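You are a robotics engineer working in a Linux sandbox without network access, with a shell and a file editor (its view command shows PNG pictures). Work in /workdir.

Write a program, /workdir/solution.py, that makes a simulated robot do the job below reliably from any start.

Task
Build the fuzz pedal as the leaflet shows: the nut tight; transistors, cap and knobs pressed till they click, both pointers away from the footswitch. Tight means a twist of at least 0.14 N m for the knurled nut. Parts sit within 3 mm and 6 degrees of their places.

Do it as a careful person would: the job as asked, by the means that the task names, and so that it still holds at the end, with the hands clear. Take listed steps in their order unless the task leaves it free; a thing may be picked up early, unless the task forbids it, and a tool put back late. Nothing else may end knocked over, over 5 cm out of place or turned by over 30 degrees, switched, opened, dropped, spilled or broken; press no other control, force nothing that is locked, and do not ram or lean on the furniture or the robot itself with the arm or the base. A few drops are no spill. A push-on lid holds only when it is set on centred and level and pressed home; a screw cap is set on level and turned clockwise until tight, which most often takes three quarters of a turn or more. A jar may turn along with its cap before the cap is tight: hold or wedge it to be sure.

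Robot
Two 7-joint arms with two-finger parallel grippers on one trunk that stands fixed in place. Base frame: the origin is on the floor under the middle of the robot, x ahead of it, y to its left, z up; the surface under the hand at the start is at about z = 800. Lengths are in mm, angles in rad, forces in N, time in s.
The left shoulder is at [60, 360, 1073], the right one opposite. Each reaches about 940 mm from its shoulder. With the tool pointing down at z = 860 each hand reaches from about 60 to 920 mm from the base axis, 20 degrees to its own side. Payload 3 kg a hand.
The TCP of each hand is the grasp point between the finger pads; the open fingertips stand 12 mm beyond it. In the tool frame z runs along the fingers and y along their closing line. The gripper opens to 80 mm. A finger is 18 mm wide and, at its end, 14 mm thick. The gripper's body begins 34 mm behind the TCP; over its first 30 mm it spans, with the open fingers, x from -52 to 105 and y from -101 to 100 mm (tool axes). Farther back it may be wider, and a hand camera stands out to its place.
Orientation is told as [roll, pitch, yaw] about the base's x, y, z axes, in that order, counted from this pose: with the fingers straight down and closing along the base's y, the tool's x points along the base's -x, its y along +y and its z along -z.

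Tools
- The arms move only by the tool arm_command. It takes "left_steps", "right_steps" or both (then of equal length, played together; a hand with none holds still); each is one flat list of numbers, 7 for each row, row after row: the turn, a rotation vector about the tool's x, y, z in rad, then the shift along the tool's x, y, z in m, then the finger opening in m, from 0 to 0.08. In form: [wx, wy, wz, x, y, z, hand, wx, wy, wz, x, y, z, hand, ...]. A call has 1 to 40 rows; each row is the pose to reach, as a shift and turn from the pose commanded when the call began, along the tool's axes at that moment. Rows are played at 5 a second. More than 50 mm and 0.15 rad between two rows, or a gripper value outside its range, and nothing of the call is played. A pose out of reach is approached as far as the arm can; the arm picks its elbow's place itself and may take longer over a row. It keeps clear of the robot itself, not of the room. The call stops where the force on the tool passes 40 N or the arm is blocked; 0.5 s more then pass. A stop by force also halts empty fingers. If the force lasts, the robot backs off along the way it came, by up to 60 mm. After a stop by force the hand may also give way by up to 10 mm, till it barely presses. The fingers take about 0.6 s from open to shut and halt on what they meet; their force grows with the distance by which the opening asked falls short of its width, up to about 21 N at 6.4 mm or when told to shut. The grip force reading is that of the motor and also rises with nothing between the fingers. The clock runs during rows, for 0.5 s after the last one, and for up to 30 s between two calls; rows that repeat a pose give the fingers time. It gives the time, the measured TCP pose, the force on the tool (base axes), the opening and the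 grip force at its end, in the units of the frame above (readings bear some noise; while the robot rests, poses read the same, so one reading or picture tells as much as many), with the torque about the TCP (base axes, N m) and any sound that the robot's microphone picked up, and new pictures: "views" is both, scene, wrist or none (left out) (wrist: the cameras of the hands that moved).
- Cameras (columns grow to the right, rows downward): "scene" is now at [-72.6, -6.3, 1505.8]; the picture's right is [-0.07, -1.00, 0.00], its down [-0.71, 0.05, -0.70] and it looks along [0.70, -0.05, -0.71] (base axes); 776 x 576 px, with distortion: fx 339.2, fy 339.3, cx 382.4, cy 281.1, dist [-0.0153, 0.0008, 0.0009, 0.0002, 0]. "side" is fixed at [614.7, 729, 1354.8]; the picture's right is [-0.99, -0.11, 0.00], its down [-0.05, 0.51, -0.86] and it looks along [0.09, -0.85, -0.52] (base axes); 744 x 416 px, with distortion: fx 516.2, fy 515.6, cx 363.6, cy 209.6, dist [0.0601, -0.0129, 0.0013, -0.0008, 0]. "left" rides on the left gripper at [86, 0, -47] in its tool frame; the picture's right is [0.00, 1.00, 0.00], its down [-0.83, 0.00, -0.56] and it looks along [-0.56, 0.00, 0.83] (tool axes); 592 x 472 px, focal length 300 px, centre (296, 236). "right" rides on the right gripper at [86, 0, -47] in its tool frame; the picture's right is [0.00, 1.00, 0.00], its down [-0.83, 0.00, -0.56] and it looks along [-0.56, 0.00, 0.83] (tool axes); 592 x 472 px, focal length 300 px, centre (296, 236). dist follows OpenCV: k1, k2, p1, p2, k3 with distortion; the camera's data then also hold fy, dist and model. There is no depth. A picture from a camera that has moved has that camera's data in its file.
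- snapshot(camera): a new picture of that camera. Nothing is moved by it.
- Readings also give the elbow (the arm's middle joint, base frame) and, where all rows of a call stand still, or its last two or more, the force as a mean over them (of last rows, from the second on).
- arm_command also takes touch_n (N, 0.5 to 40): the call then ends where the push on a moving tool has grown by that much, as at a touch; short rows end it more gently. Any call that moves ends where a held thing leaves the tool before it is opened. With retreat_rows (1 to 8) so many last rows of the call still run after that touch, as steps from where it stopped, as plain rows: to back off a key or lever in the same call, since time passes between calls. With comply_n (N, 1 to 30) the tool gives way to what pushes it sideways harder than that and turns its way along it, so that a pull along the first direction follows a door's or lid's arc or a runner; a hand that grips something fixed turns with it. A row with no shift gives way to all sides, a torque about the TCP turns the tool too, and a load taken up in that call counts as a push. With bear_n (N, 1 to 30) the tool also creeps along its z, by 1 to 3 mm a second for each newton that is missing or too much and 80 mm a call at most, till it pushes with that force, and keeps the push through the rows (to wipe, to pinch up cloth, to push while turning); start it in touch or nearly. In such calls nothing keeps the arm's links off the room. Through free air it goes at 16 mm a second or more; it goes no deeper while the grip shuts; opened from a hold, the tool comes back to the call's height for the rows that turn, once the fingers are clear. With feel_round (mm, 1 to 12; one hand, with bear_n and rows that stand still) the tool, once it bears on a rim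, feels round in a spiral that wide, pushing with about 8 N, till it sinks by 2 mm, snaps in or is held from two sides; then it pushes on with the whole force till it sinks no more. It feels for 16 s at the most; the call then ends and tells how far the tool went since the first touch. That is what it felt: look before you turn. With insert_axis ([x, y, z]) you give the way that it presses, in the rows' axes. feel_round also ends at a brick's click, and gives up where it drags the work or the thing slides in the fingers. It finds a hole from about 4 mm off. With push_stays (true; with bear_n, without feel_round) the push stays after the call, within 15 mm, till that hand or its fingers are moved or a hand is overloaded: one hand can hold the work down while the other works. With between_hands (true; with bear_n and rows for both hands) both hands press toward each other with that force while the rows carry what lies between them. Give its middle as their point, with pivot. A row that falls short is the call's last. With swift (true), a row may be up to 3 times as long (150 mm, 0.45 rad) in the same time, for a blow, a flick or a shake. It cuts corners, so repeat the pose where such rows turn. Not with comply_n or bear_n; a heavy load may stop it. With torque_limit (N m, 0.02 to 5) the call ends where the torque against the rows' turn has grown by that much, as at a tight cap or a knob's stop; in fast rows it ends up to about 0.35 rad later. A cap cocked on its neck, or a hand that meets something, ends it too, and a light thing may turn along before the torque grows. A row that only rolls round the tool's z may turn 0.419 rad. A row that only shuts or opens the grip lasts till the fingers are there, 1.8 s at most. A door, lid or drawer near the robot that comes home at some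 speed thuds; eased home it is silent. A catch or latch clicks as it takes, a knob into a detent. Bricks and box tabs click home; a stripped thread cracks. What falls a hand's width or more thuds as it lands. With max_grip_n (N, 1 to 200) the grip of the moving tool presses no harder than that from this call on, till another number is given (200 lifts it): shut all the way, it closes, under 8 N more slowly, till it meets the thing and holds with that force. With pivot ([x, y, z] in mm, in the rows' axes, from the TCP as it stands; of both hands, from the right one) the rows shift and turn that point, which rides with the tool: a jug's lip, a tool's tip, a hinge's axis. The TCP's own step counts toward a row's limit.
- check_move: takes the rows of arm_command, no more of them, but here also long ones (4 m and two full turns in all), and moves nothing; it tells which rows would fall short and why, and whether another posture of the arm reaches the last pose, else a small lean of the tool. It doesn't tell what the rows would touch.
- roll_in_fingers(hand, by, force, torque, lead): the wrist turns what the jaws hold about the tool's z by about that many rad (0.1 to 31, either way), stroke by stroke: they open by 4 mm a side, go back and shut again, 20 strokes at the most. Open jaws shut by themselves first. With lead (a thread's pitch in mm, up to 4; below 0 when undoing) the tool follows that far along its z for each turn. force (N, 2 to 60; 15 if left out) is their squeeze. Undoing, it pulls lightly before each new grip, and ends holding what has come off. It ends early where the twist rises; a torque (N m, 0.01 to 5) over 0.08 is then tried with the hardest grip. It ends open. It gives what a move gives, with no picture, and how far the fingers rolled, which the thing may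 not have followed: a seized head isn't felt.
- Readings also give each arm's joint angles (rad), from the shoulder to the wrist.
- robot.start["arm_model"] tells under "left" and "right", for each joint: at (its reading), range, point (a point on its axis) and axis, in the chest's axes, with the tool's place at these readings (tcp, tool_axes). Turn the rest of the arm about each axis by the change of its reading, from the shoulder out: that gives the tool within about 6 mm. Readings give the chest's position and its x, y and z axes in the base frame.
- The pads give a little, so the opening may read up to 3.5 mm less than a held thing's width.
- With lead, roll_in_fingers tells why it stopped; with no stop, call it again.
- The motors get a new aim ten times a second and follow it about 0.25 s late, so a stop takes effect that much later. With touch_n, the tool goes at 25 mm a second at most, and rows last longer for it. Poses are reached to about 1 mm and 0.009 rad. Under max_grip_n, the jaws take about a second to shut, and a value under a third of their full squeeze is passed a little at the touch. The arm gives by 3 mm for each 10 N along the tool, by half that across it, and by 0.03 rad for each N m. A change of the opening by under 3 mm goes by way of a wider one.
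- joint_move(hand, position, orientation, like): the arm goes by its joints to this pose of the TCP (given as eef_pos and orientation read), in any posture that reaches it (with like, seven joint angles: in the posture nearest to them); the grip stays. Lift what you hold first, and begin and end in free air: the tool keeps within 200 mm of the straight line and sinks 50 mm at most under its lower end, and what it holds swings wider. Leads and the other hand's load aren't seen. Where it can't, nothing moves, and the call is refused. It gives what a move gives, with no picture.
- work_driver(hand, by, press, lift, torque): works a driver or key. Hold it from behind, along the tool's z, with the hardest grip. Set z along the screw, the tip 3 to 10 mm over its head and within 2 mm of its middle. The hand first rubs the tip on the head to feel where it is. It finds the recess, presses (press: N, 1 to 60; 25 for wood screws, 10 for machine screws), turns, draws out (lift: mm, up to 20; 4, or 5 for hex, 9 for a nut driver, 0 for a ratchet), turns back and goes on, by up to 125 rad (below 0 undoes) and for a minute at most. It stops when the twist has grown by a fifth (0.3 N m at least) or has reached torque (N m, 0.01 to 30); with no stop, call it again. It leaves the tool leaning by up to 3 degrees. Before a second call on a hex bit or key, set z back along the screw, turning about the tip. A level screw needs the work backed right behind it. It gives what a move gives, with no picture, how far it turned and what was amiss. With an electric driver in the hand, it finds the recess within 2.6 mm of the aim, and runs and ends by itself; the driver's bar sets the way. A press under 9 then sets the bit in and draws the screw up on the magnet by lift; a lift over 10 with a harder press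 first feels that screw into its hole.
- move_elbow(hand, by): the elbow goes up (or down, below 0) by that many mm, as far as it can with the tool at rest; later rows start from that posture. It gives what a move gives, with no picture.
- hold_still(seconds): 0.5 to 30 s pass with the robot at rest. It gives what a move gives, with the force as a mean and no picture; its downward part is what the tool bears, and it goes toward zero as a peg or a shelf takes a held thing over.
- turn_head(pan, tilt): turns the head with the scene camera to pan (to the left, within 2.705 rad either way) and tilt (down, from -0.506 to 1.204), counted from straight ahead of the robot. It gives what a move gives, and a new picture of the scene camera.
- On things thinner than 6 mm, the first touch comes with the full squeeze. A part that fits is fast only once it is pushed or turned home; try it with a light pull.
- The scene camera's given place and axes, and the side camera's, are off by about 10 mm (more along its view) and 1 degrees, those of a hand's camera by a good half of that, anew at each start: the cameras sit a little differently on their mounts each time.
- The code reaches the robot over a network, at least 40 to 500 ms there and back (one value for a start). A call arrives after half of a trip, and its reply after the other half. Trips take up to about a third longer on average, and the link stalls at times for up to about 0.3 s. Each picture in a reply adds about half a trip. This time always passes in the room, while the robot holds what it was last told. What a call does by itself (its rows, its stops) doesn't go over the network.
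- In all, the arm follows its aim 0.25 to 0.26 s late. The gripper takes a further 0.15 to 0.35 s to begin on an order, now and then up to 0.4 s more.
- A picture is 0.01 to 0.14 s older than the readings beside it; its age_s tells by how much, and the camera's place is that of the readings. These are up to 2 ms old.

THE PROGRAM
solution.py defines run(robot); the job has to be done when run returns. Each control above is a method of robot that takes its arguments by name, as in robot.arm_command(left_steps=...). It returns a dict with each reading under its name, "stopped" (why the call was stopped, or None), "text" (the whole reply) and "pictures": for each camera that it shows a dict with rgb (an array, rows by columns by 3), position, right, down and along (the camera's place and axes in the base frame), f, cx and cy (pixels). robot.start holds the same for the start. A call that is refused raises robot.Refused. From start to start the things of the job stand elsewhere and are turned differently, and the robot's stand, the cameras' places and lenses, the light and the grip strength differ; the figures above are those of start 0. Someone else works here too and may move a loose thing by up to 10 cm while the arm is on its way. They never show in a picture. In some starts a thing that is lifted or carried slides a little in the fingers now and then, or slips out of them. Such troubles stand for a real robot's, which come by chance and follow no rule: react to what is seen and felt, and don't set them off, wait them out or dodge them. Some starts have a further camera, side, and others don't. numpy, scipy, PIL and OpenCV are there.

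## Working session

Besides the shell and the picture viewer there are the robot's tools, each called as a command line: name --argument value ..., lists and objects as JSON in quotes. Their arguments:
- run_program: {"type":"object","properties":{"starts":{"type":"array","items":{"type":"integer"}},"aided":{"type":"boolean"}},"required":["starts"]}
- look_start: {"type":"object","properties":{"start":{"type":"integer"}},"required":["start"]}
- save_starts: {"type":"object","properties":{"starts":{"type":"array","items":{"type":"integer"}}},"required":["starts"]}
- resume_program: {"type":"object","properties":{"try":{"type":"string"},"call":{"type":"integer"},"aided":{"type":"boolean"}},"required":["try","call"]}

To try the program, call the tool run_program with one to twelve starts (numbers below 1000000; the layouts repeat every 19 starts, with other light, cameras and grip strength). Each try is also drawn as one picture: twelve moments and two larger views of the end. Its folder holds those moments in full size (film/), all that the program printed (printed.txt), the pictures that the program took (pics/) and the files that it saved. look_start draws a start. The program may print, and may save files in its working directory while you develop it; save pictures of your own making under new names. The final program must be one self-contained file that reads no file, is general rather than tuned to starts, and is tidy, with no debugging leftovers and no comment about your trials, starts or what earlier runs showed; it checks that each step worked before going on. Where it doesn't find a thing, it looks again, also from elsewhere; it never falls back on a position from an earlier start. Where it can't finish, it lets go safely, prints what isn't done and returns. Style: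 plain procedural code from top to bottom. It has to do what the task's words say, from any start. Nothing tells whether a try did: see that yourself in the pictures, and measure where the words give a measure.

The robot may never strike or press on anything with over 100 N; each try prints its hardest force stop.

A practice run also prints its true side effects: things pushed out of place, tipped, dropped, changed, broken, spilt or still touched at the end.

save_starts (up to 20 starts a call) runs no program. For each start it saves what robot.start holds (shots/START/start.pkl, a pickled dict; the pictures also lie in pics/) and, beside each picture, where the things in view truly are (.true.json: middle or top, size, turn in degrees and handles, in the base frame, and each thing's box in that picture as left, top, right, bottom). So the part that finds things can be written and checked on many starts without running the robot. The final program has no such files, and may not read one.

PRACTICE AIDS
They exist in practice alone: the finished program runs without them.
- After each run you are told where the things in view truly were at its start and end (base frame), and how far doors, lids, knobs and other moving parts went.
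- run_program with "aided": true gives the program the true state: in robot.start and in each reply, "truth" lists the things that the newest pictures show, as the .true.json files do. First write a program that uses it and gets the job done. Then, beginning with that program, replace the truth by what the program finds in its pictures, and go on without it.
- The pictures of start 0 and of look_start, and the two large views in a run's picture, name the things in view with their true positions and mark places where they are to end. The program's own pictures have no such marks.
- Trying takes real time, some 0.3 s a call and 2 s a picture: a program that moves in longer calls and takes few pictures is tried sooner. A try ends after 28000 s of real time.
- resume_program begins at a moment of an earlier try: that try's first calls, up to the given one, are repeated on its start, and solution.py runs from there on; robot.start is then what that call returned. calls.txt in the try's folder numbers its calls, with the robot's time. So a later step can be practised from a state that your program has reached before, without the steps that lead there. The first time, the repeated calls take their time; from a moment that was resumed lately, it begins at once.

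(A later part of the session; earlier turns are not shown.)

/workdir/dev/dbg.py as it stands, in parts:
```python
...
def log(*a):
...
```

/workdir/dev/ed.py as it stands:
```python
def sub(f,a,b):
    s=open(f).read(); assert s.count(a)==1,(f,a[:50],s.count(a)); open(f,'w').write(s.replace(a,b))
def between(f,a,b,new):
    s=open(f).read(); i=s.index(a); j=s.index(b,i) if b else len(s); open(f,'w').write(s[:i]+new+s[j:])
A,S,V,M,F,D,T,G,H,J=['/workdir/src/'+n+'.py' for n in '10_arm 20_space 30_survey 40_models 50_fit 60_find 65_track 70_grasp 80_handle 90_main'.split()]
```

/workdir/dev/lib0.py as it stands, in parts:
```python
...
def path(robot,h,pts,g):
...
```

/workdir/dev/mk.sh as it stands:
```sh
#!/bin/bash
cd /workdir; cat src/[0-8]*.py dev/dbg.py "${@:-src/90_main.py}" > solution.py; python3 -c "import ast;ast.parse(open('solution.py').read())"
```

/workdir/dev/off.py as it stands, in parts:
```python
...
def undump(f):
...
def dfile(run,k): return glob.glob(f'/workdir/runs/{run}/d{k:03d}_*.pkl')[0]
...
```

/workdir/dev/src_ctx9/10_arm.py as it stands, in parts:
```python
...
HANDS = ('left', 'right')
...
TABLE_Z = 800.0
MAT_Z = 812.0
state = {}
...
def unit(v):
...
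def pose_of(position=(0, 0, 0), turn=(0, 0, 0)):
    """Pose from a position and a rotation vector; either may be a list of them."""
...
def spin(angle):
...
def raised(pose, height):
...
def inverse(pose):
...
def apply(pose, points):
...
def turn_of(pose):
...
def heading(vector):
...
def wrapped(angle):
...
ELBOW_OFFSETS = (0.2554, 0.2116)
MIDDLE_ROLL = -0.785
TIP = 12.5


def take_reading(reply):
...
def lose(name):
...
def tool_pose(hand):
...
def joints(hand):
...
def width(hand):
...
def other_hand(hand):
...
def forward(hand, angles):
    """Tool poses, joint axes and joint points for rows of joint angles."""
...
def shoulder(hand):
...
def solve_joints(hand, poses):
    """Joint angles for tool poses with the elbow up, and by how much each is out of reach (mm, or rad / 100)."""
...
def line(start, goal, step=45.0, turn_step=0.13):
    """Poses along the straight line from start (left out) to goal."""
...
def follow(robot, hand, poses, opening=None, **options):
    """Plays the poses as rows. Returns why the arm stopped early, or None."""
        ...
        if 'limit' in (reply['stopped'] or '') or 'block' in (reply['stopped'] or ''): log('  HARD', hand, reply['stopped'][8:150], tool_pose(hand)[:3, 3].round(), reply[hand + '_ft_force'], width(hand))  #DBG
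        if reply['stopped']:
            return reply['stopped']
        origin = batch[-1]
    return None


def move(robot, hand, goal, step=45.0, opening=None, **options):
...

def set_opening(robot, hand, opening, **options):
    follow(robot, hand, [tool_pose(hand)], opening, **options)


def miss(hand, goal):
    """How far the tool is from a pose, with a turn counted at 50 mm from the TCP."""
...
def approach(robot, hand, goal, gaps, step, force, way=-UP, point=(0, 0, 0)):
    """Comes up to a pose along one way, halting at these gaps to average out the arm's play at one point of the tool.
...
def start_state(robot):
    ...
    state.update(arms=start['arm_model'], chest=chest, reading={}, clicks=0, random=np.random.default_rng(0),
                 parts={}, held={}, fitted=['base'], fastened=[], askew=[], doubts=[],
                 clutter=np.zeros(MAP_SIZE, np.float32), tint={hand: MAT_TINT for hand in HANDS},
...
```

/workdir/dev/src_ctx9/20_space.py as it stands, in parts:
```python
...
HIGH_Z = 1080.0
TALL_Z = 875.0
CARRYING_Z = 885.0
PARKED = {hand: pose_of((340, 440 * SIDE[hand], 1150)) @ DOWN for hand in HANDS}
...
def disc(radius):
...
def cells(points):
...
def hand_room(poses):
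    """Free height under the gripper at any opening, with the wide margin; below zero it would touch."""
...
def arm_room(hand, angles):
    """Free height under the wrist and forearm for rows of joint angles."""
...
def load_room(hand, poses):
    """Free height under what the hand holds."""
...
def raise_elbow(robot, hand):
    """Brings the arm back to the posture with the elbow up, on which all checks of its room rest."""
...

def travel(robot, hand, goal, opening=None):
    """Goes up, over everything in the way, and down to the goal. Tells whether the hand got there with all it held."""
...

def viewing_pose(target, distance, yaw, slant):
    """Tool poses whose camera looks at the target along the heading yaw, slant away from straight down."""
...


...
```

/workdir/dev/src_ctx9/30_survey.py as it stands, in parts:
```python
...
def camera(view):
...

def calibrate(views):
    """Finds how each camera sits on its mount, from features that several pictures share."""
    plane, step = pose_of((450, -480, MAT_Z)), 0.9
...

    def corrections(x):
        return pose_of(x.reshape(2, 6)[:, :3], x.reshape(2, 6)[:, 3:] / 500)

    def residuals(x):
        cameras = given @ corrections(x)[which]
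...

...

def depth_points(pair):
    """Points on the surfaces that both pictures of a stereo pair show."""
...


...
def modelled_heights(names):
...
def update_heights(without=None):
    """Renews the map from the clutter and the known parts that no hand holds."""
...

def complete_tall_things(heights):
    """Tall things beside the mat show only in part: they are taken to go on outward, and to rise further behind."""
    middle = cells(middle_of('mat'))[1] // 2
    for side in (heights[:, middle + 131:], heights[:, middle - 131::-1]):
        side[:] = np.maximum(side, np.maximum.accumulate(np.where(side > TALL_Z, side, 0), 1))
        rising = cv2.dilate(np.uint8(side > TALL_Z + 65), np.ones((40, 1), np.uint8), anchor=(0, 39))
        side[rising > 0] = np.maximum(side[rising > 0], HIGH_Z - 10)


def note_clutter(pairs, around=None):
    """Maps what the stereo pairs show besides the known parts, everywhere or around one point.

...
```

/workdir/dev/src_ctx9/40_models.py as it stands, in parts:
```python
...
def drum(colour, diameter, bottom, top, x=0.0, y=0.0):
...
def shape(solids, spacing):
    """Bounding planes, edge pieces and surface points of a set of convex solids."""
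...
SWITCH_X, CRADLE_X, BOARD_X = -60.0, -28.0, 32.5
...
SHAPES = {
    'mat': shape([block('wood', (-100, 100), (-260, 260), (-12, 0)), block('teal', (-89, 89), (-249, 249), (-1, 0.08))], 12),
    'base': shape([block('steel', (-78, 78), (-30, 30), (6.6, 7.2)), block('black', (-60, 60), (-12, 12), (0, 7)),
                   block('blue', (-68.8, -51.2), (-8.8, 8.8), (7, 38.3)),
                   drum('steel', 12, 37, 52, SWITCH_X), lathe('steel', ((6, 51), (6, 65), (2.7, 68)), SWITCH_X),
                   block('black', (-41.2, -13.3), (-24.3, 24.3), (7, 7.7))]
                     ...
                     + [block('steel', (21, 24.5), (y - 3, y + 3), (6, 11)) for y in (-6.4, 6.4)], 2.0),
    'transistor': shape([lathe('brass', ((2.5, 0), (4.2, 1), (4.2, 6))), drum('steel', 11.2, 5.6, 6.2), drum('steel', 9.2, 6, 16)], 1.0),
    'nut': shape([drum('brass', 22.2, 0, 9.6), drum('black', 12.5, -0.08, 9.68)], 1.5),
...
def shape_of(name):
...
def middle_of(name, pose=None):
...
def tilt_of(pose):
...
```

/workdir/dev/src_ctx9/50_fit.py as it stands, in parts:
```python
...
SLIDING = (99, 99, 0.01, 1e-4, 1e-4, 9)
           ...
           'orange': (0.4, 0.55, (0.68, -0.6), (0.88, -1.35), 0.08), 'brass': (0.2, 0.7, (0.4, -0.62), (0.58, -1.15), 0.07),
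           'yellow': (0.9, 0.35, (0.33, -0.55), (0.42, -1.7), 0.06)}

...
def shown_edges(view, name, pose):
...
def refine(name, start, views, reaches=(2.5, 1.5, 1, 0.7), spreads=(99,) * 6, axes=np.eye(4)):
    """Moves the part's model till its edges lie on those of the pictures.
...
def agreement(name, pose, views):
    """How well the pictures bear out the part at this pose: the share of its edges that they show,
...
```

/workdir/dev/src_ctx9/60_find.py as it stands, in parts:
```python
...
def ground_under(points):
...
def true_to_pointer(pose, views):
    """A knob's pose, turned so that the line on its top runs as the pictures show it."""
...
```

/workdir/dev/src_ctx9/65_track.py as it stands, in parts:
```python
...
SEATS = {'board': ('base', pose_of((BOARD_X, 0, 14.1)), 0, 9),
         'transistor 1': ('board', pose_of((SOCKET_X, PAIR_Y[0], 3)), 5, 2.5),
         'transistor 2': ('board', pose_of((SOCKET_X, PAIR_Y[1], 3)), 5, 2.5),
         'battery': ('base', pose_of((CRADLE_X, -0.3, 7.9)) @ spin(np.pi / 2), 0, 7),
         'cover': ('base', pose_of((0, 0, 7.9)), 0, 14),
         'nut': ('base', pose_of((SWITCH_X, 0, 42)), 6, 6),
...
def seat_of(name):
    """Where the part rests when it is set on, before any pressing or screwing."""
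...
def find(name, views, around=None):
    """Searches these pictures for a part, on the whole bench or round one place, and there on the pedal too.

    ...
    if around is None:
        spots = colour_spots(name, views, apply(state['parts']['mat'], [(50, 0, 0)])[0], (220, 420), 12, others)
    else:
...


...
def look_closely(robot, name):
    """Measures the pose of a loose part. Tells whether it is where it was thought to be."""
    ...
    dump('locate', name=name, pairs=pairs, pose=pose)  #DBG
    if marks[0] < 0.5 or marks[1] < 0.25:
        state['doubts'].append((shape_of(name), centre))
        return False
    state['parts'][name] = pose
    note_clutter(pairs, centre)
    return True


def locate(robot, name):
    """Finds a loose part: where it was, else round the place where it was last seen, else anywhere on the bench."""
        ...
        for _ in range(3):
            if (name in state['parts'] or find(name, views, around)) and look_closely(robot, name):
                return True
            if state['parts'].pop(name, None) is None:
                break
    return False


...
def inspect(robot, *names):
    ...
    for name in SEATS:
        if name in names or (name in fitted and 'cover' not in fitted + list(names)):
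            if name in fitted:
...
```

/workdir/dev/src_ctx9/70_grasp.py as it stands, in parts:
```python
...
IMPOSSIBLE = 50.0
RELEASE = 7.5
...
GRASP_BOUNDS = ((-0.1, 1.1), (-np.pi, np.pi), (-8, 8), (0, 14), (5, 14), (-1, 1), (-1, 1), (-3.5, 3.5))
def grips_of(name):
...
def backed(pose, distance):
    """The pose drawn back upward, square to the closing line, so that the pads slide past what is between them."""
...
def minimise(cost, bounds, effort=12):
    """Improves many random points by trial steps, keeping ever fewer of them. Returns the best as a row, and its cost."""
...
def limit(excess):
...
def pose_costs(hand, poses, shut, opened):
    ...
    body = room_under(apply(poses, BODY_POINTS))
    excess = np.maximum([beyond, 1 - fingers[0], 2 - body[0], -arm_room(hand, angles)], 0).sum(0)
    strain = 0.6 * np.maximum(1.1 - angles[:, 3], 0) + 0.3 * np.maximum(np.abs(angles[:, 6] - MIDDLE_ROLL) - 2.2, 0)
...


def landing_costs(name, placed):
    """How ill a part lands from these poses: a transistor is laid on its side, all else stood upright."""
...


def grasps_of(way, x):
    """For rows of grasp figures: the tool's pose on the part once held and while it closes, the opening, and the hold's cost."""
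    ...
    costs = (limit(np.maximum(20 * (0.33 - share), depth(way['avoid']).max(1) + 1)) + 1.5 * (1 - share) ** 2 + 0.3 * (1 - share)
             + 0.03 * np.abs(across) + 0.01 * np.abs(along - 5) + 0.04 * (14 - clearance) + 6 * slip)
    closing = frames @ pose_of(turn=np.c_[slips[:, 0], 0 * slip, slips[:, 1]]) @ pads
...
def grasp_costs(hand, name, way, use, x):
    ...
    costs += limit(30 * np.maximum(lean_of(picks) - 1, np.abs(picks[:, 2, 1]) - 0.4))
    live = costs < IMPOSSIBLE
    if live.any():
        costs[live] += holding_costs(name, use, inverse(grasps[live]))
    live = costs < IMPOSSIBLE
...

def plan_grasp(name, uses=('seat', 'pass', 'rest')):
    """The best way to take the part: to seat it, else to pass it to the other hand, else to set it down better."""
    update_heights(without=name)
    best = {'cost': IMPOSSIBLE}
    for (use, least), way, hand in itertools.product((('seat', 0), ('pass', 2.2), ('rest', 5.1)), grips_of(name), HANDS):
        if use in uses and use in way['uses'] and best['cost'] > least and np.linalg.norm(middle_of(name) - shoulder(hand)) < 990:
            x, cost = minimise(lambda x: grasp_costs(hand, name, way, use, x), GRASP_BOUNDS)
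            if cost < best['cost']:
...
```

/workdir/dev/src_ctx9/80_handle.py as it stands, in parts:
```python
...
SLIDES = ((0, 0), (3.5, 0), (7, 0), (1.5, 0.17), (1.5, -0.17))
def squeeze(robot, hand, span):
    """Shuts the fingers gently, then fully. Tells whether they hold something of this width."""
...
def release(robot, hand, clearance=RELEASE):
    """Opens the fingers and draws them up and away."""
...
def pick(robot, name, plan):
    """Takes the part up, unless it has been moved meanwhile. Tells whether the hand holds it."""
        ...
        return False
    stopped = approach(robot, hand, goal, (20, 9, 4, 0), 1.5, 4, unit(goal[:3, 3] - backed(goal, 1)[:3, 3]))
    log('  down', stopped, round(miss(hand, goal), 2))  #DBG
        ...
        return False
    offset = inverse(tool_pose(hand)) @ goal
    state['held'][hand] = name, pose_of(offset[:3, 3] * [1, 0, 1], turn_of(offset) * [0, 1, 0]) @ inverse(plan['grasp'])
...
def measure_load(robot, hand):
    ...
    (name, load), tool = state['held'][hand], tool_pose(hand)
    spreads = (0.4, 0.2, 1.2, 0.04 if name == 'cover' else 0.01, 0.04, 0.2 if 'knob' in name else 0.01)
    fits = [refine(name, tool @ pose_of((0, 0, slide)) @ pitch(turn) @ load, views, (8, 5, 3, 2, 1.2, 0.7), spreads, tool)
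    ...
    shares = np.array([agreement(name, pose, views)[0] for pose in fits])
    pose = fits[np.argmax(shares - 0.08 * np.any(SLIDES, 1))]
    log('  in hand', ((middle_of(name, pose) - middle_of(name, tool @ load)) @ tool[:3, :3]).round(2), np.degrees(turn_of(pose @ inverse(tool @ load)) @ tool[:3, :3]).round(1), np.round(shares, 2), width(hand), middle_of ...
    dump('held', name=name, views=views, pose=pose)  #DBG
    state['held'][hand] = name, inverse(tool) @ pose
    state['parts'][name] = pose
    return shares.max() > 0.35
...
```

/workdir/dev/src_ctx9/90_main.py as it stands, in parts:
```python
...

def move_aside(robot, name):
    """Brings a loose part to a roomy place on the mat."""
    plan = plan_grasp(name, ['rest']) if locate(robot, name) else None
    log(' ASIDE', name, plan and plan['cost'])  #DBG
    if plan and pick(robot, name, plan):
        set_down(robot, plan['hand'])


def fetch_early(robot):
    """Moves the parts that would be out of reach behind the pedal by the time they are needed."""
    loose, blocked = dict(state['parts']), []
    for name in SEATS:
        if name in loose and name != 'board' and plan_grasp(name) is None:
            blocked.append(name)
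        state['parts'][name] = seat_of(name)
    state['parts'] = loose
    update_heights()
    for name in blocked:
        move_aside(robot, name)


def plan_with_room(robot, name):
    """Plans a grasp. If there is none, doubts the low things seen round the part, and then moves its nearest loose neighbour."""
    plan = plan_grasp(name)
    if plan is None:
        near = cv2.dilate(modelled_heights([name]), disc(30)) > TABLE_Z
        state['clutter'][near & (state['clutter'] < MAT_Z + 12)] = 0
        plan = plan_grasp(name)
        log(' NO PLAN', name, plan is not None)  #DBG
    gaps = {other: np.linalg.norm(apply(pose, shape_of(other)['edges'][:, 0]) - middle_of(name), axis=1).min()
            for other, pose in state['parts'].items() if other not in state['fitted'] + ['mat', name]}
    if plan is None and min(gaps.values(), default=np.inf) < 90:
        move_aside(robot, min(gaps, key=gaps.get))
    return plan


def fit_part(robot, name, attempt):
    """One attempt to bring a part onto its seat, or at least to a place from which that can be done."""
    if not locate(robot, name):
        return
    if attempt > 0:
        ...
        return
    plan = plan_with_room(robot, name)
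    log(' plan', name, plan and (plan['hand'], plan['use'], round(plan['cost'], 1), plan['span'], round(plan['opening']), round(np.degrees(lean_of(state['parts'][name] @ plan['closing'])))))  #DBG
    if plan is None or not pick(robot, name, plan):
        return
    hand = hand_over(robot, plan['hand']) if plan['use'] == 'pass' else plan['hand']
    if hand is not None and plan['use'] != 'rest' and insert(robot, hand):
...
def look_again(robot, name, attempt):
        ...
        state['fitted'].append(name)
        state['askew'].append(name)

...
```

View /workdir/dev/m.png

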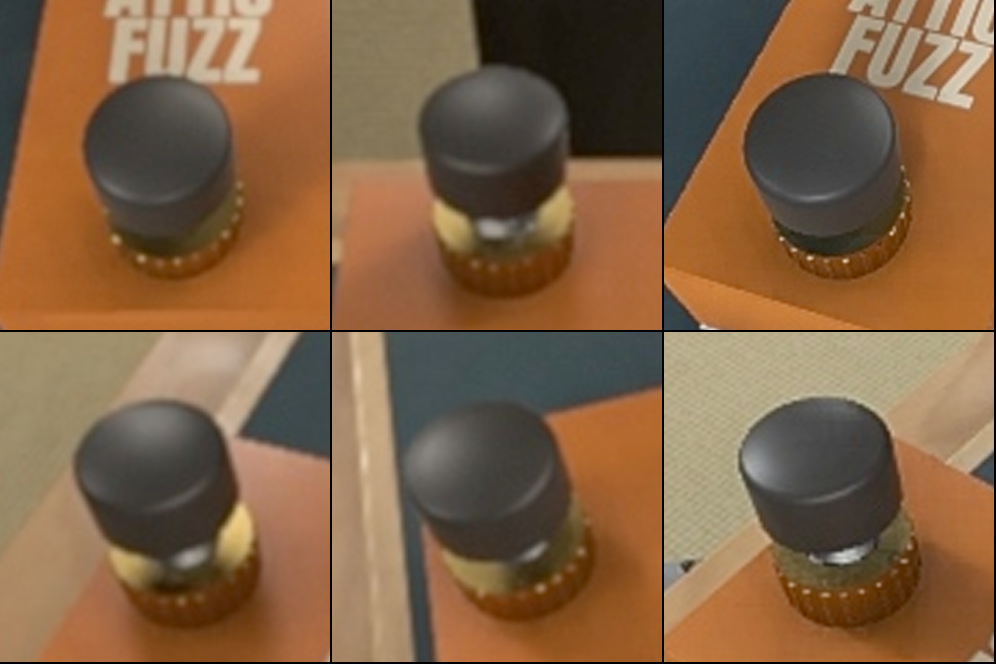

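```bash
cd /workdir; cat > /tmp/e1.py <<'E'
exec(open('/workdir/dev/ed.py').read())
# --- follow: a batch that falls short ends the path
sub(A,"""        if reply['stopped']:
            return reply['stopped']
        origin = batch[-1]
""","""        origin = batch[-1]
        if reply['stopped'] or miss(hand, origin) > 25:
            return reply['stopped'] or FELL_SHORT
""")
sub(A,"TIP = 12.5\n","TIP = 12.5\nFELL_SHORT = 'fell short'\n")
sub(A,"""def set_opening(robot""",'''def sweep(robot, hand, path, opening=None, step=45.0):
    """Follows a path of close poses in as few rows as will do, and dwells for one row at its end."""
    rows = [tool_pose(hand)]
    for pose, after in zip(path[:-1], path[1:]):
        if len(line(rows[-1], after, step)) > 1:
            rows += line(rows[-1], pose, step)
    return follow(robot, hand, rows[1:] + line(rows[-1], path[-1], step) + [path[-1]], opening)


def set_opening(robot''')
sub(A,"askew=[], doubts=[],","askew=set(), doubts=[], misses=[],")
# --- travel
between(S,"def travel(","def viewing_pose",'''def rise(hand, pose, level):
    """Poses from this one up to the level, drawn toward the shoulder as far as the arm's length requires."""
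    poses = raised(pose, np.linspace(0, max(level - pose[2, 3], 0), 24))
    angles, beyond = solve_joints(hand, poses)
    pulls = 1.2 * np.maximum(beyond - max(beyond[0], -3), 0) * (angles[:, 3] < sum(ELBOW_OFFSETS) + 0.25)
    return pose_of(np.outer(pulls, unit((shoulder(hand) - pose[:3, 3]) * [1, 1, 0]))) @ poses


def route(hand, goal):
    """The lowest way to the goal that has room, as three paths: up, across by the joints, and down."""
    here = tool_pose(hand)
    lowest = max(min(here[2, 3], goal[2, 3]), CARRYING_Z * (miss(hand, goal) > 70))
    routes = []
    for level in np.arange(lowest, max(lowest, here[2, 3], goal[2, 3], HIGH_Z + 90) + 1, 20.0):
        up, down = rise(hand, here, level), rise(hand, goal, level)[::-1]
        angles, beyond = solve_joints(hand, np.array([up[-1], down[0]]))
        angles[0, 6] = joints(hand)[6] + wrapped(angles[0, 6] - joints(hand)[6])
        between = np.linspace(angles[0], angles[1], int(np.abs(angles[1] - angles[0]).sum() / 0.04) + 2)
        across = forward(hand, between)[0]
        room = np.min([hand_room(across) - 15, load_room(hand, across) - 15, arm_room(hand, between)])
        routes.append((min(room, 10 * (12 - beyond.max())), up, [*across[1:-1], down[0]], down))
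        if routes[-1][0] > 0:
            break
    return max(routes, key=lambda way: way[0])[1:]


def travel(robot, hand, goal, opening=None):
    """Goes over everything in the way to the goal. Tells whether the hand got there with all it held."""
    other, holding = other_hand(hand), hand in state['held']
    if goal is not PARKED[hand] and other not in state['held'] and miss(other, PARKED[other]) > 40:
        travel(robot, other, PARKED[other])
    for _ in range(2):
        up, across, down = route(hand, goal)
        stopped = (miss(hand, up[-1]) > 1 and sweep(robot, hand, up)) or sweep(robot, hand, across, opening)
        if not stopped or stopped == FELL_SHORT:
            raise_elbow(robot, hand)
        if not stopped and miss(hand, goal) > 3:
            stopped = sweep(robot, hand, down, step=30)
        if stopped: log('  travel', hand, stopped, round(miss(hand, goal), 1), goal[:3, 3].round(), tool_pose(hand)[:3, 3].round(), joints(hand).round(2), solve_joints(hand, goal[None])[0][0].round(2))  #DBG
        if stopped != FELL_SHORT:
            break
    if not stopped and miss(hand, goal) > 3:
        move(robot, hand, goal)
    if not stopped and miss(hand, goal) > 3: log('  travel', hand, stopped, round(miss(hand, goal), 1), goal[:3, 3].round(), tool_pose(hand)[:3, 3].round(), joints(hand).round(2), solve_joints(hand, goal[None])[0][0].round(2))  #DBG
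    return miss(hand, goal) < 4 and holding == (hand in state['held'])


''')
# --- leaflet
between(V,"def complete_tall_things","def note_clutter",'''def complete_tall_things(heights):
    """Tall things beside the mat show only in part: they are taken to go on outward, and to rise and fall behind like a tent."""
    middle = cells(middle_of('mat'))[1] // 2
    slope = 4.0 * np.arange(len(heights))[:, None]
    for side in (heights[:, middle + 131:], heights[:, middle - 131::-1]):
        side[:] = np.maximum(side, np.maximum.accumulate(np.where(side > TALL_Z, side, 0), 1))
        rising = np.maximum.accumulate(np.where(side > TALL_Z + 65, side - slope, -np.inf), 0) + slope
        side[:] = np.maximum(side, np.minimum(np.minimum(rising, 3 * (HIGH_Z + 10) - 2 * rising), HIGH_Z - 10))


''')
# --- can colour
sub(F,"""           'yellow': (0.9, 0.35, (0.33, -0.55), (0.42, -1.7), 0.06)}""","""           'yellow': (0.9, 0.35, (0.33, -0.55), (0.42, -1.7), 0.06), 'tin': (0.5, 0.5, (0.2, -0.04), (0.38, -0.3), 0.05)}""")
sub(M,"drum('steel', 11.2, 5.6, 6.2), drum('steel', 9.2, 6, 16)","drum('tin', 11.2, 5.6, 6.2), drum('tin', 9.2, 6, 16)")
sub(T,"(220, 420), 12, others)","(220, 420), 24, others)")
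sub(T,"marks[1] < 0.25:\n        state['doubts'].append((shape_of(name), centre))\n        return False\n    state['parts'][name] = pose\n",
      "marks[1] < 0.3:\n        return False\n    state['parts'][name] = true_to_pointer(pose, views) if 'knob' in name and tilt_of(pose) < 0.1 else pose\n")
sub(T,'''def locate(robot, name):''','''def doubt(name):
    """Gives up the place where the part was thought to be."""
    state['doubts'].append((shape_of(name), middle_of(name)))
    del state['parts'][name]


def locate(robot, name):''')
sub(T,"""            return True
        lose(name)
""","""            return True
        state['last seen'][name] = middle_of(name)
        doubt(name)
""")
sub(T,"""            if (name in state['parts'] or find(name, views, around)) and look_closely(robot, name):
                return True
            if state['parts'].pop(name, None) is None:
                break
""","""            if name not in state['parts'] and not find(name, views, around):
                break
            if look_closely(robot, name):
                return True
            doubt(name)
""")
sub(T,"""    state['parts'][name] = pose
    offset = inverse(seat_of(name)) @ pose
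""","""    state['parts'][name] = true_to_pointer(pose, views) if 'knob' in name else pose
    offset = inverse(seat_of(name)) @ state['parts'][name]
""")
sub(T,"(name in fitted and 'cover' not in fitted + list(names)):","(name in fitted and name not in state['fastened'] and 'cover' not in fitted + list(names)):")
sub(J,"state['askew'].append(name)","state['askew'].add(name)")
# --- graded limits
between(G,"    excess = np.maximum([beyond","def landing_costs",'''    lacks = np.maximum([beyond + 3, 1 - fingers[0], 2 - body[0], -arm_room(hand, angles)], 0).T
    strain = 0.6 * np.maximum(1.1 - angles[:, 3], 0) + 0.3 * np.maximum(np.abs(angles[:, 6] - MIDDLE_ROLL) - 2.2, 0)
    return (limit(np.maximum(lacks - [4.5, 1, 2, 10], 0).sum(1)) + np.minimum(lacks, 10) @ [0.3, 3, 1.5, 0.5] + strain
            + 0.05 * np.clip(-fingers[1], 0, 10) + 0.1 * np.clip(-body[1], 0, 15))


''')
sub(G,"+ 6 * slip)","+ 6 * slip + 100 * slip ** 2)")
sub(G,"""    live = costs < IMPOSSIBLE
    if live.any():
        costs[live] += holding_costs""","""    for missed in state['misses']:
        apart = np.sum((picks[:, :3, 3] - missed[:3, 3]) ** 2, 1) / 60 + (1 - (picks[:, :3, 1] @ missed[:3, 1]) ** 2) / 0.1
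        costs += 3 * np.exp(-apart)
    live = costs < IMPOSSIBLE
    if live.any():
        costs[live] += holding_costs""")
sub(G,"def plan_grasp(name, uses=('seat', 'pass', 'rest')):","def plan_grasp(name, uses=('seat', 'pass', 'rest'), effort=12):")
sub(G,"use, x), GRASP_BOUNDS)","use, x), GRASP_BOUNDS, effort)")
# --- pick
between(H,"    stopped = approach(robot, hand, goal, (20, 9, 4, 0)","    offset = inverse(tool_pose(hand)) @ goal",'''    way = unit(goal[:3, 3] - backed(goal, 1)[:3, 3])
    stopped = approach(robot, hand, goal, (20, 9, 4, 0), 1.5, 4, way)
    log('  down', stopped, round(miss(hand, goal), 2))  #DBG
    if miss(hand, goal) > 2.8:
        move(robot, hand, backed(tool_pose(hand), 3))
        set_opening(robot, hand, plan['span'] + 3.5)
        stopped = approach(robot, hand, goal, (miss(hand, goal), miss(hand, goal), 0), 1, 4, way)
        log('  down', stopped, round(miss(hand, goal), 2))  #DBG
    resting = plan['use'] == 'rest'
    if miss(hand, goal) > 2.8 + 3 * resting or not (squeeze(robot, hand, plan['span']) or (resting and width(hand) > 2)):
        state['misses'].append(goal)
        release(robot, hand, min(plan['opening'] - width(hand) - 1.5, RELEASE + plan['span']))
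        return False
''')
# --- knob in hand
sub(H,"0.04, 0.2 if 'knob' in name else 0.01)","0.04, 0.01)")
sub(H,"""    pose = fits[np.argmax(shares - 0.08 * np.any(SLIDES, 1))]
""","""    pose = fits[np.argmax(shares - 0.08 * np.any(SLIDES, 1))]
    if 'knob' in name:
        turned = turn_of(inverse(pose) @ true_to_pointer(pose, views))[2]
        pose = pose @ spin(turned * (0.35 if abs(turned) < 0.09 else 1))
""")
E
python3 /tmp/e1.py && dev/mk.sh && python3 dev/names.py; grep -h " locate" runs/03[3-6]*/log.txt | sed 's/np.float64//g' | python3 -c "
import sys,re,collections
d=collections.defaultdict(list)
for l in sys.stdin:
    b=re.findall(r'\[([^\]]*)\]',l); m=list(map(float,b[1].split())); d[l.split()[2]].append((m[1],m[0]))
for k,v in d.items(): print(k,len(v),sorted(v)[:9])"
```

```text
unused step in box_points
unused index in room_under
unused axes in arm_room
unused elbow in arm_room
unused robot in stereo_pair
unused distances in stereo_pair
unused rays in calibrate
unused rays2 in calibrate
unused name in in_sight
unused total in colour_spots
unused seen in colour_spots
unused inside in colour_spots
unused points in find_mat
unused shown in edge_and_colour_maps
unused score in search
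unused points in best_views
unused spreads in measure_load
unused attempt in look_again
unused globals ['os', 'restore', 'run']Traceback (most recent call last):
  File "<string>", line 5, in <module>
    b=re.findall(r'\[([^\]]*)\]',l); m=list(map(float,b[1].split())); d[l.split()[2]].append((m[1],m[0]))
                                                      ~^^^
IndexError: list index out of range
```

```bash
cd /workdir; cat > /tmp/e2.py <<'E'
exec(open('/workdir/dev/ed.py').read())
between(H,"    if miss(hand, goal) > 2.8:\n        move(robot, hand, backed(tool_pose(hand), 3))","    offset = inverse(tool_pose(hand)) @ goal",'''    opening, resting = plan['opening'], plan['use'] == 'rest'
    if miss(hand, goal) > 2.8:
        opening = plan['span'] + 4
        move(robot, hand, backed(tool_pose(hand), 3))
        set_opening(robot, hand, opening)
        stopped = approach(robot, hand, goal, (miss(hand, goal), 0), 1, 4, way)
        log('  down', stopped, round(miss(hand, goal), 2))  #DBG
    if miss(hand, goal) > 2.8 + 3 * resting or not (squeeze(robot, hand, plan['span']) or (resting and width(hand) > 2)):
        state['misses'].append(goal)
        release(robot, hand, opening - width(hand) - 1.5)
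        return False
''')
between(G,"def plan_grasp(",None,'''def plan_grasp(name, uses=('seat', 'pass', 'rest')):
    """The best way to take the part: to seat it, else to pass it to the other hand, else to set it down better."""
    update_heights(without=name)
    best = {'cost': IMPOSSIBLE}
    for effort, enough in ((12, IMPOSSIBLE), (24, 10)):
        for (use, least), way, hand in itertools.product((('seat', 0), ('pass', 2.2), ('rest', 5.1)), grips_of(name), HANDS):
            if use in uses and use in way['uses'] and best['cost'] > least and np.linalg.norm(middle_of(name) - shoulder(hand)) < 990:
                x, cost = minimise(lambda x: grasp_costs(hand, name, way, use, x), GRASP_BOUNDS, effort)
                if cost < best['cost']:
                    (grasp,), (closing,), (opening,), _ = grasps_of(way, x)
                    best = {'cost': cost, 'hand': hand, 'use': use, 'grasp': grasp, 'closing': closing, 'span': way['span'], 'opening': opening}
        if best['cost'] < 10:
            break
    update_heights()
    return best
''')
sub(G,"for effort, enough in ((12, IMPOSSIBLE), (24, 10)):","for effort in (12, 24):")
sub(G,'else to set it down better."""','else to set it down better.\n\n    Where there is none, its cost is IMPOSSIBLE."""')
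between(J,"def move_aside","def fit_part",'''def move_aside(robot, name):
    """Brings a loose part to a roomy place on the mat."""
    for _ in range(3):
        if locate(robot, name):
            plan = plan_with_room(name, ['rest'])
            log(' ASIDE', name, plan['cost'])  #DBG
            if plan['cost'] < IMPOSSIBLE and pick(robot, name, plan):
                set_down(robot, plan['hand'])
                return


def fetch_early(robot):
    """Moves the parts that would be hard to reach behind the pedal by the time they are needed."""
    loose, later = dict(state['parts']), {}
    for name in SEATS:
        if name in loose and name != 'board':
            later[name] = plan_grasp(name)['cost']
        state['parts'][name] = seat_of(name)
    state['parts'] = loose
    update_heights()
    log(' later', np.round(list(later.values()), 1))  #DBG
    for name, cost in later.items():
        if name in state['parts'] and (cost >= IMPOSSIBLE or (cost > 4 and cost > plan_grasp(name)['cost'] + 1.5)):
            move_aside(robot, name)


def plan_with_room(name, uses=('seat', 'pass', 'rest')):
    """Plans a grasp. If there is none, plans again without the low things seen round the part, which may be false."""
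    plan = plan_grasp(name, uses)
    if plan['cost'] >= IMPOSSIBLE:
        near = cv2.dilate(modelled_heights([name]), disc(30)) > TABLE_Z
        state['clutter'][near & (state['clutter'] < MAT_Z + 12)] = 0
        plan = plan_grasp(name, uses)
        log(' NO PLAN', name, plan['cost'])  #DBG
    return plan


def make_room(robot, name):
    """For a part that can't be grasped: moves its nearest loose neighbour away, and has the part sought anew."""
    gaps = {other: np.linalg.norm(apply(pose, shape_of(other)['edges'][:, 0]) - middle_of(name), axis=1).min()
            for other, pose in state['parts'].items() if other not in state['fitted'] + ['mat', name]}
    if min(gaps.values(), default=np.inf) < 90:
        move_aside(robot, min(gaps, key=gaps.get))
    elif name in state['parts']:
        doubt(name)


''')
sub(J,"plan = plan_with_room(robot, name)\n    log(' plan', name, plan and (","plan = plan_with_room(name)\n    log(' plan', name, 'hand' in plan and (")
sub(J,"""    if plan is None or not pick(robot, name, plan):
        return
""","""    if plan['cost'] >= IMPOSSIBLE:
        make_room(robot, name)
    if plan['cost'] >= IMPOSSIBLE or not pick(robot, name, plan):
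        return
""")
sub(J,"    elif name in state['parts']:\n        doubt(name)","    else:\n        doubt(name)")
sub(J,"moves its nearest loose neighbour away, and has the part sought anew.","moves its nearest loose neighbour away, or else has the part sought anew.")
E
python3 /tmp/e2.py && dev/mk.sh; cat > dev/t_cal2.py <<'E'
exec(open('/workdir/dev/off.py').read())
log=lambda *a:None
np.set_printoptions(precision=2,suppress=True,linewidth=200)
for run in sorted(glob.glob('/workdir/runs/036_start*'))[int(sys.argv[1])::2]:
    run=os.path.basename(run)
    d=undump(dfile(run,1)); old=state['correction']; views=d['views']
    t=time.time(); state['correction']={h:np.eye(4) for h in HANDS}; calibrate(views[:12]); calibrate(views); new=state['correction']; t=time.time()-t
    out={'old':[],'new':[]}
    for f in sorted(glob.glob(f'/workdir/runs/{run}/d*_locate_*.pkl')):
        e=undump(f); n=e['name']; P=e['pose']
        if tilt_of(P)>0.05 or 'trans' in n: continue
        update_heights(without=n); g=ground_under(P[None,:3,3])[0]; g=float(np.ravel(g)[0])
        if abs(P[2,3]-g)>3: continue
        for k,c in (('old',old),('new',new)):
            state['correction']=c
            Q=refine(n,P,e['views'],spreads=(99,99,99,1e-4,1e-4,9)); out[k].append((Q[2,3]-g,agreement(n,Q,e['views'])[0],*Q[:2,3]))
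    o,n=np.array(out['old']),np.array(out['new'])
    print(run[-3:],'old',o[:,0].mean().round(2),o[:,0].std().round(2),o[:,1].mean().round(3),'new',n[:,0].mean().round(2),n[:,0].std().round(2),n[:,1].mean().round(3),'dxy',np.abs(o[:,2:]-n[:,2:]).max().round(2),len(o),round(t),n[:,0])
E
export OMP_NUM_THREADS=1; python3 - <<'E'
exec(open('/workdir/dev/ed.py').read())
between(V,"    def residuals(x):","def depth_points",'''    def residuals(x, level):
        cameras = given @ corrections(x)[which]
        a = (cameras[i, :3, :3] @ matches[:, 2:5, None])[..., 0]
        b = (cameras[j, :3, :3] @ matches[:, 5:8, None])[..., 0]
        base = cameras[j, :3, 3] - cameras[i, :3, 3]
        scale = np.sqrt(np.sum(np.cross(base, a) ** 2 + np.cross(base, b) ** 2, 1)) + 1e-6
        normal = np.cross(a, b)
        distance = np.sum(np.cross(base, b) * normal, 1) / (np.sum(normal ** 2, 1) + 1e-9)
        heights = cameras[i, 2, 3] + distance * a[:, 2]
        heights -= np.where(heights > (TABLE_Z + MAT_Z) / 2, MAT_Z, TABLE_Z)
        return np.r_[300 * np.sum(normal * base, 1) / scale, level * heights * np.linalg.norm(normal, axis=1), 0.03 * x]

    x = np.zeros(12)
    for spread, level in ((4, 0), (1, 0), (0.3, 0.7)):
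        x = least_squares(residuals, x, loss='cauchy', f_scale=spread, max_nfev=15, args=[level]).x
    state['correction'] = dict(zip(HANDS, corrections(x)))


''')
sub(V,'from features that several pictures share."""','from features that several pictures share; most lie on the bench or mat."""')
E
(python3 dev/t_cal2.py 0 > dev/o1.txt 2>&1 & python3 dev/t_cal2.py 1 > dev/o2.txt 2>&1; wait); sort dev/o1.txt dev/o2.txt
```

```text
190 old -0.07 0.15 0.745 new -0.43 0.23 0.733 dxy 0.15 7 18 [-0.63 -0.85 -0.4  -0.24 -0.17 -0.22 -0.51]
192 old -0.19 0.05 0.763 new -1.41 0.07 0.761 dxy 0.59 2 20 [-1.34 -1.48]
193 old 0.28 0.2 0.698 new -1.56 0.66 0.564 dxy 0.44 8 18 [-1.45 -0.53 -2.35 -1.79 -0.48 -1.77 -2.03 -2.06]
194 old -0.72 0.21 0.816 new -2.78 0.33 0.821 dxy 1.04 14 20 [-3.34 -2.92 -3.25 -1.84 -2.72 -2.78 -2.81 -2.74 -2.83 -2.62 -2.91 -2.66 -2.8  -2.71]
196 old -0.54 0.15 0.706 new -0.85 0.17 0.694 dxy 0.21 13 20 [-1.18 -0.74 -0.83 -1.01 -0.8  -0.99 -0.44 -0.7  -0.87 -0.91 -0.97 -0.73 -0.85]
198 old -0.35 0.23 0.698 new -2.34 1.12 0.526 dxy 0.8 8 18 [-3.41 -1.62 -0.94 -0.7  -3.31 -3.56 -3.32 -1.85]
200 old 0.09 0.47 0.762 new -1.04 0.47 0.772 dxy 0.37 7 22 [-1.64 -0.28 -0.82 -1.47 -1.5  -0.76 -0.79]
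202 old -0.73 0.0 0.746 new -1.32 0.0 0.753 dxy 0.03 1 24 [-1.32]
204 old -0.55 0.0 0.744 new -3.82 0.0 0.701 dxy 0.07 1 22 [-3.82]
205 old -0.33 0.27 0.753 new -1.5 2.62 0.377 dxy 0.57 7 23 [-3.13 -4.95 -3.53  1.02  3.28 -1.97 -1.22]
206 old -0.86 0.3 0.788 new -3.66 1.08 0.703 dxy 0.59 8 24 [-4.52 -4.38 -3.75 -4.33 -4.24 -4.43 -1.89 -1.76]
208 old -0.3 0.22 0.854 new -2.49 0.42 0.85 dxy 1.32 15 25 [-2.22 -2.95 -1.62 -2.09 -1.54 -2.62 -2.54 -2.66 -2.63 -2.78 -2.63 -2.77 -2.91 -2.79 -2.57]
```

```bash
cd /workdir; cat > dev/t_x.py <<'E'
exec(open('/workdir/dev/off.py').read())
np.set_printoptions(precision=2,suppress=True,linewidth=200)
src=open('/workdir/src/30_survey.py').read()
i=src.index('def calibrate'); j=src.index('    def corrections')
exec(src[i:j].replace('def calibrate','def getm')+"    return matches,i,j\n")
for run in ('036_start206','036_start193','036_start194','036_start190'):
    d=undump(dfile(run,1)); views=d['views']; m,i,j=getm(views)
    cams=np.array([camera(v) for v in views])
    a=(cams[i,:3,:3]@m[:,2:5,None])[...,0]; b=(cams[j,:3,:3]@m[:,5:8,None])[...,0]; base=cams[j,:3,3]-cams[i,:3,3]
    n=np.cross(a,b); dist=np.sum(np.cross(base,b)*n,1)/np.sum(n**2,1); P=cams[i,:3,3]+dist[:,None]*a; par=np.linalg.norm(n,axis=1); e=np.sum(n*base,1)/par
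    ok=(np.abs(e)<1)
    print(run,len(m),ok.sum(),'epi mm',np.median(np.abs(e)).round(2))
    for nm,sel in (('high-high',(i<12)&(j<12)),('high-low',(i<12)&(j>=12)),('low-low',i>=12)):
        for lo,hi in ((0,.3),(.3,2)):
            s=ok&sel&(par>lo)&(par<hi); h=np.histogram(P[s,2],np.arange(795,817))[0]; print(' ',nm,lo,h)
E
OMP_NUM_THREADS=1 python3 dev/t_x.py
```

```text
036_start206 14180 10505 epi mm 0.37
  high-high 0 [14  7 14 12 31 24 29 31 24 26 31 73 66 76 71 64 45 34 26 35 35]
  high-high 0.3 [ 2  7  4 16 21 10  8 13  5  4  7  8  9 58 60 32 30  5  2  9 10]
  high-low 0 [ 2  7  8  7 15 14  7 18 12 15 13 13 13 19 36 18 18 20 16 20 15]
  high-low 0.3 [  1   0   9  35  42  37  16   6   6   6   3   9   8 126 129  54  31  16   7   4  15]
  low-low 0 [ 5 12  9 30 20 25 16 15 14 14 15 10 12 24 39 16 11 12 11  8  9]
  low-low 0.3 [ 0  0  2  9 40  8  2  3  0  0  0  0  1 22 36 18  6  2  2  3  2]
036_start193 12742 9260 epi mm 0.47
  high-high 0 [  9  13  13  15  30  33  29  37  32  37  33  42  59  83  87 105 111  88  57  42  49]
  high-high 0.3 [11  8 11 19 25 19 20 13  6 13 12 13 18 57 35 44 33 26  7 11 26]
  high-low 0 [ 3  1  7  3 10 13 14  6  5  4  7  6  9 16 26 25 14 11  8  5  6]
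  high-low 0.3 [  2   9  13  22  50  30  23  20  20  12   7   6  19  22  60 157  43  56   6   7  20]
  low-low 0 [ 8  8 16 16 16 16 17 19 19 23 18 15 42 27 22 40 26 33 18 23 26]
  low-low 0.3 [ 0  1  3  3 27 34  7  3  2  2  0  2  0  2 23 28 18  5  1  1  2]
036_start194 13968 10527 epi mm 0.33
  high-high 0 [  8   9   4   9  13  12  22  18  17  25  35  44  53  80 109  89  72  52  52  52  45]
  high-high 0.3 [ 0  0  4  4  8  6  6  5  3  2  4  6  4 33 68 24 18 14 11 12 15]
  high-low 0 [ 2  1  0  6  7 25 16  6  7  3  3 10  9 11 23 24 23 19  6  5 15]
  high-low 0.3 [  3   1   4   9  33  43  15   6   5   3   5   1   2  15 113  88  50  35   8   9  20]
  low-low 0 [ 6  6  9 13 24 22 20 17 14 12 14 16 16 24 25 34 38 19 18 10 13]
  low-low 0.3 [ 0  1  4  9 55 41  3  0  1  2  1  0  0  1 11 12 10  1  0  0  1]
036_start190 14410 10476 epi mm 0.36
  high-high 0 [  6  23  33  33  48  63  49  43  39  35  35  45  63  94 134  96  78  67  65  46  68]
  high-high 0.3 [  2   6  14  29  70  47  41  12   9  15  15  26  33  60 191  53  47  22  10  15  25]
  high-low 0 [ 6  3  7 10 13  9 12  7 10 13 15 10 17 21 20 27 21 17 14  9  4]
  high-low 0.3 [  1   3   7  35 108  73  41  23  15  15  11  17   7  40 231  93  63  22  13  12  20]
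  low-low 0 [10  4 10 14 24 14 13 15 13  7 11  7 13 17 31 30 26 31 11 28 14]
  low-low 0.3 [ 0  0  3  3 15  9  5  2  0  0  1  1  1  1 35 13 29  7  4  3  7]
```

```bash
cd /workdir; python3 - <<'E'
exec(open('/workdir/dev/ed.py').read())
s=open('/workdir/dev/src_ctx9/30_survey.py').read(); i=s.index("    def residuals(x):"); j=s.index("def depth_points")
between(V,"    def residuals(x, level):","def depth_points",s[i:j])
sub(V,'; most lie on the bench or mat."""','."""')
E
cat > dev/t_x.py <<'E'
exec(open('/workdir/dev/off.py').read())
np.set_printoptions(precision=2,suppress=True,linewidth=220)
import collections
R=collections.defaultdict(list); Q=collections.defaultdict(list)
for f in sorted(glob.glob('/workdir/runs/036_start*/d*_held_*.pkl')):
    d=undump(f); a='cover' if 'cover' in state['fitted'] else 'base'; P=state['parts'][a]
    state['parts'][d['name']]=d['pose']
    m=agreement(a,P,d['views']); p=refine(a,P,d['views'],spreads=SLIDING); m2=agreement(a,p,d['views'])
    w=pose_of((25,30,0))@P; m3=agreement(a,refine(a,w,d['views'],spreads=SLIDING),d['views'])
    R[d['name'][:5]].append((m[0],m2[0],m2[1],m3[0],m3[1],np.linalg.norm(p[:3,3]-P[:3,3]),shown_edges(d['views'][0],a,P)[2].sum()))
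for k,v in R.items():
    v=np.array(v); print(k,len(v),'min',v.min(0),'med',np.median(v,0),'max',v.max(0))
E
OMP_NUM_THREADS=1 python3 dev/t_x.py; grep -h " assembly" runs/036*/log.txt | awk '{print $3}' | sort -n | head -12 | tr '\n' ' '
```

```text
board 12 min [  0.35   0.57   0.85   0.21   0.17   0.03 208.7 ] med [  0.55   0.68   0.91   0.38   0.23   0.33 274.12] max [  0.67   0.78   0.92   0.41   0.33   0.96 522.55]
trans 22 min [  0.34   0.53   0.8    0.21   0.12   0.01 412.92] med [  0.55   0.7    0.87   0.26   0.23   0.4  647.88] max [  0.78   0.85   0.93   0.34   0.38   1.05 889.27]
batte 9 min [  0.36   0.51   0.75   0.19   0.13   0.09 419.18] med [  0.57   0.64   0.89   0.24   0.28   0.4  452.51] max [  0.71   0.72   0.91   0.28   0.34   1.14 473.55]
cover 9 min [0. 0. 0. 0. 0. 0. 0.] med [  0.4    0.83   0.83   0.18   0.     0.34 112.61] max [  0.81   0.87   0.94   0.38   0.28   1.56 118.15]
nut 9 min [  0.39   0.6    0.48   0.18   0.33   0.25 346.89] med [  0.62   0.77   0.82   0.22   0.48   0.56 387.65] max [  0.65   0.83   0.87   0.36   0.6    1.09 450.42]
cap 7 min [  0.43   0.68   0.45   0.18   0.17   0.04 278.15] med [  0.72   0.79   0.72   0.21   0.35   0.34 406.13] max [  0.83   0.91   0.85   0.25   0.49   1.29 507.07]
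cream 7 min [  0.53   0.71   0.69   0.2    0.35   0.08 397.11] med [  0.71   0.81   0.76   0.25   0.4    0.25 414.64] max [  0.87   0.9    0.85   0.27   0.47   0.9  435.15]
blue  7 min [  0.34   0.72   0.6    0.16   0.16   0.15 281.47] med [  0.52   0.82   0.81   0.26   0.39   0.43 403.64] max [  0.69   0.91   0.85   0.4    0.44   0.82 443.4 ]
0.5 0.59 0.65 0.65 0.65 0.65 0.66 0.66 0.67 0.67 0.67 0.68 
```

```bash
cd /workdir; cat > dev/t_x.py <<'E'
exec(open('/workdir/dev/off.py').read())
np.set_printoptions(precision=1,suppress=True,linewidth=220)
def moved(solids,pose): return [(c,apply(pose,p)) for c,p in solids]
SHAPES['pedal']=shape(SHAPES['base']['solids']+moved(SHAPES['cover']['solids'],SEATS['cover'][1]),3.0)
LEVEL=(99,99,99,1e-4,1e-4,9); W=(9,6,4,2.5,1.5,1,0.7)
for f in sorted(glob.glob('/workdir/runs/036_start*/d*_inspect_nut.pkl')):
    d=undump(f); P=state['parts']; v=d['views']
    if 'cover' not in state['fitted']: continue
    nut=P['nut'][:2,3]+P['nut'][:2,2]*5; sw=lambda p:apply(p,[(SWITCH_X,0,0)])[0,:2]-nut
    c=refine('cover',P['cover'],v,W,LEVEL); b=P.pop('base'); cv=P.pop('cover'); bd=P.pop('board'); P.pop('battery')
    j=refine('pedal',b,v,W,LEVEL); j2=refine('pedal',b@pose_of((2,-2,0)),v,W,LEVEL)
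    print(f[23:26],f[28:31],'state',sw(b),'cover',sw(c),'joint',sw(j),sw(j2),'z',(c[2,3]-819.9).round(1),(j[2,3]-812).round(1),'yaw',np.degrees([heading(p[:3,0]) for p in (b,c,j)]))
E
OMP_NUM_THREADS=1 python3 dev/t_x.py
```

```text
190 030 state [ 0.1 -0.2] cover [-0.8 -0.7] joint [ 0.1 -0.4] [ 0.1 -0.4] z 0.1 0.0 yaw [ 0.2 -0.3 -0.5]
190 031 state [1.6 1.5] cover [0.6 0.9] joint [0.2 0.1] [0.2 0.1] z -0.2 -0.1 yaw [-1.4 -0.   0.1]
190 032 state [ 1.5 -0. ] cover [0.4 1. ] joint [0.2 0. ] [0.2 0. ] z -0.0 -0.3 yaw [-0.6 -0.1 -0.2]
193 040 state [-0.1 -0. ] cover [-0.5 -0.7] joint [-0.5 -0.2] [-0.5 -0.2] z 0.3 0.6 yaw [0.4 0.6 0.5]
193 041 state [-0.1 -0.1] cover [-1.3 -0.4] joint [-0.7 -0.3] [-0.7 -0.3] z 0.6 0.5 yaw [-0.1  1.1  0.9]
196 047 state [ 0.1 -0.1] cover [0.8 0. ] joint [ 0.3 -0. ] [ 0.3 -0. ] z -0.7 -0.5 yaw [-0.1 -0.1 -0.1]
196 048 state [-0.2  0.6] cover [-1.1  0.4] joint [-0.3  0.5] [-0.3 -0.2] z -0.5 -0.4 yaw [1.1 1.5 1.4]
198 035 state [0.2 0.2] cover [-0.4  0.9] joint [-0.3  0.8] [-0.3  0.8] z -0.4 -0.5 yaw [0.5 0.3 0.3]
198 036 state [ 0.1 -0.5] cover [-0.1  0.3] joint [-0.   0.1] [-0.   0.1] z -0.2 -0.3 yaw [0.7 1.3 1.3]
200 035 state [0.3 1.3] cover [0.5 0.2] joint [0.4 0.2] [0.4 0.2] z -0.6 -0.7 yaw [0.  0.1 0.1]
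200 036 state [0.2 0.2] cover [-0.2 -0.9] joint [-0.1 -0.8] [-0.1 -0.8] z -0.5 -0.5 yaw [-0.1  0.8  0.8]
205 030 state [ 0.3 -0.3] cover [ 0.4 -0.2] joint [ 0.4 -0.3] [ 0.4 -0.3] z -0.6 -0.5 yaw [-0.1 -0.6 -0.4]
205 031 state [ 0.2 -0.5] cover [-0.7 -0.6] joint [-0.  -0.8] [-0.  -0.8] z -0.4 -0.5 yaw [3.3 4.4 4.5]
206 030 state [ 0.2 -0.7] cover [-0.4  0.1] joint [-0.3  0.1] [-0.3  0.1] z -0.9 -0.9 yaw [ 0.5  0.  -0. ]
206 031 state [-0.2 -0.7] cover [-1.  -0.9] joint [-0.9 -1.1] [-0.9 -1.1] z -0.9 -0.9 yaw [1.4 2.2 2.2]
206 032 state [1.7 0.2] cover [0.7 0. ] joint [ 0.6 -0.3] [ 0.6 -0.3] z -1.1 -1.2 yaw [2.  3.4 3.4]
206 033 state [ 1.7 -0.1] cover [ 0.8 -0.9] joint [ 0.7 -1. ] [ 0.7 -1. ] z -1.2 -1.1 yaw [1.8 3.7 3.6]
208 028 state [ 0.4 -0.5] cover [-0.1 -0. ] joint [ 0.1 -0.3] [ 0.1 -0.3] z -0.4 -0.4 yaw [ 0.4 -0.6 -0.5]
208 029 state [0.5 0.4] cover [-0.7 -0.1] joint [0.3 0.3] [0.3 0.3] z 1.4 1.1 yaw [-0.3  0.2 -0.3]
```

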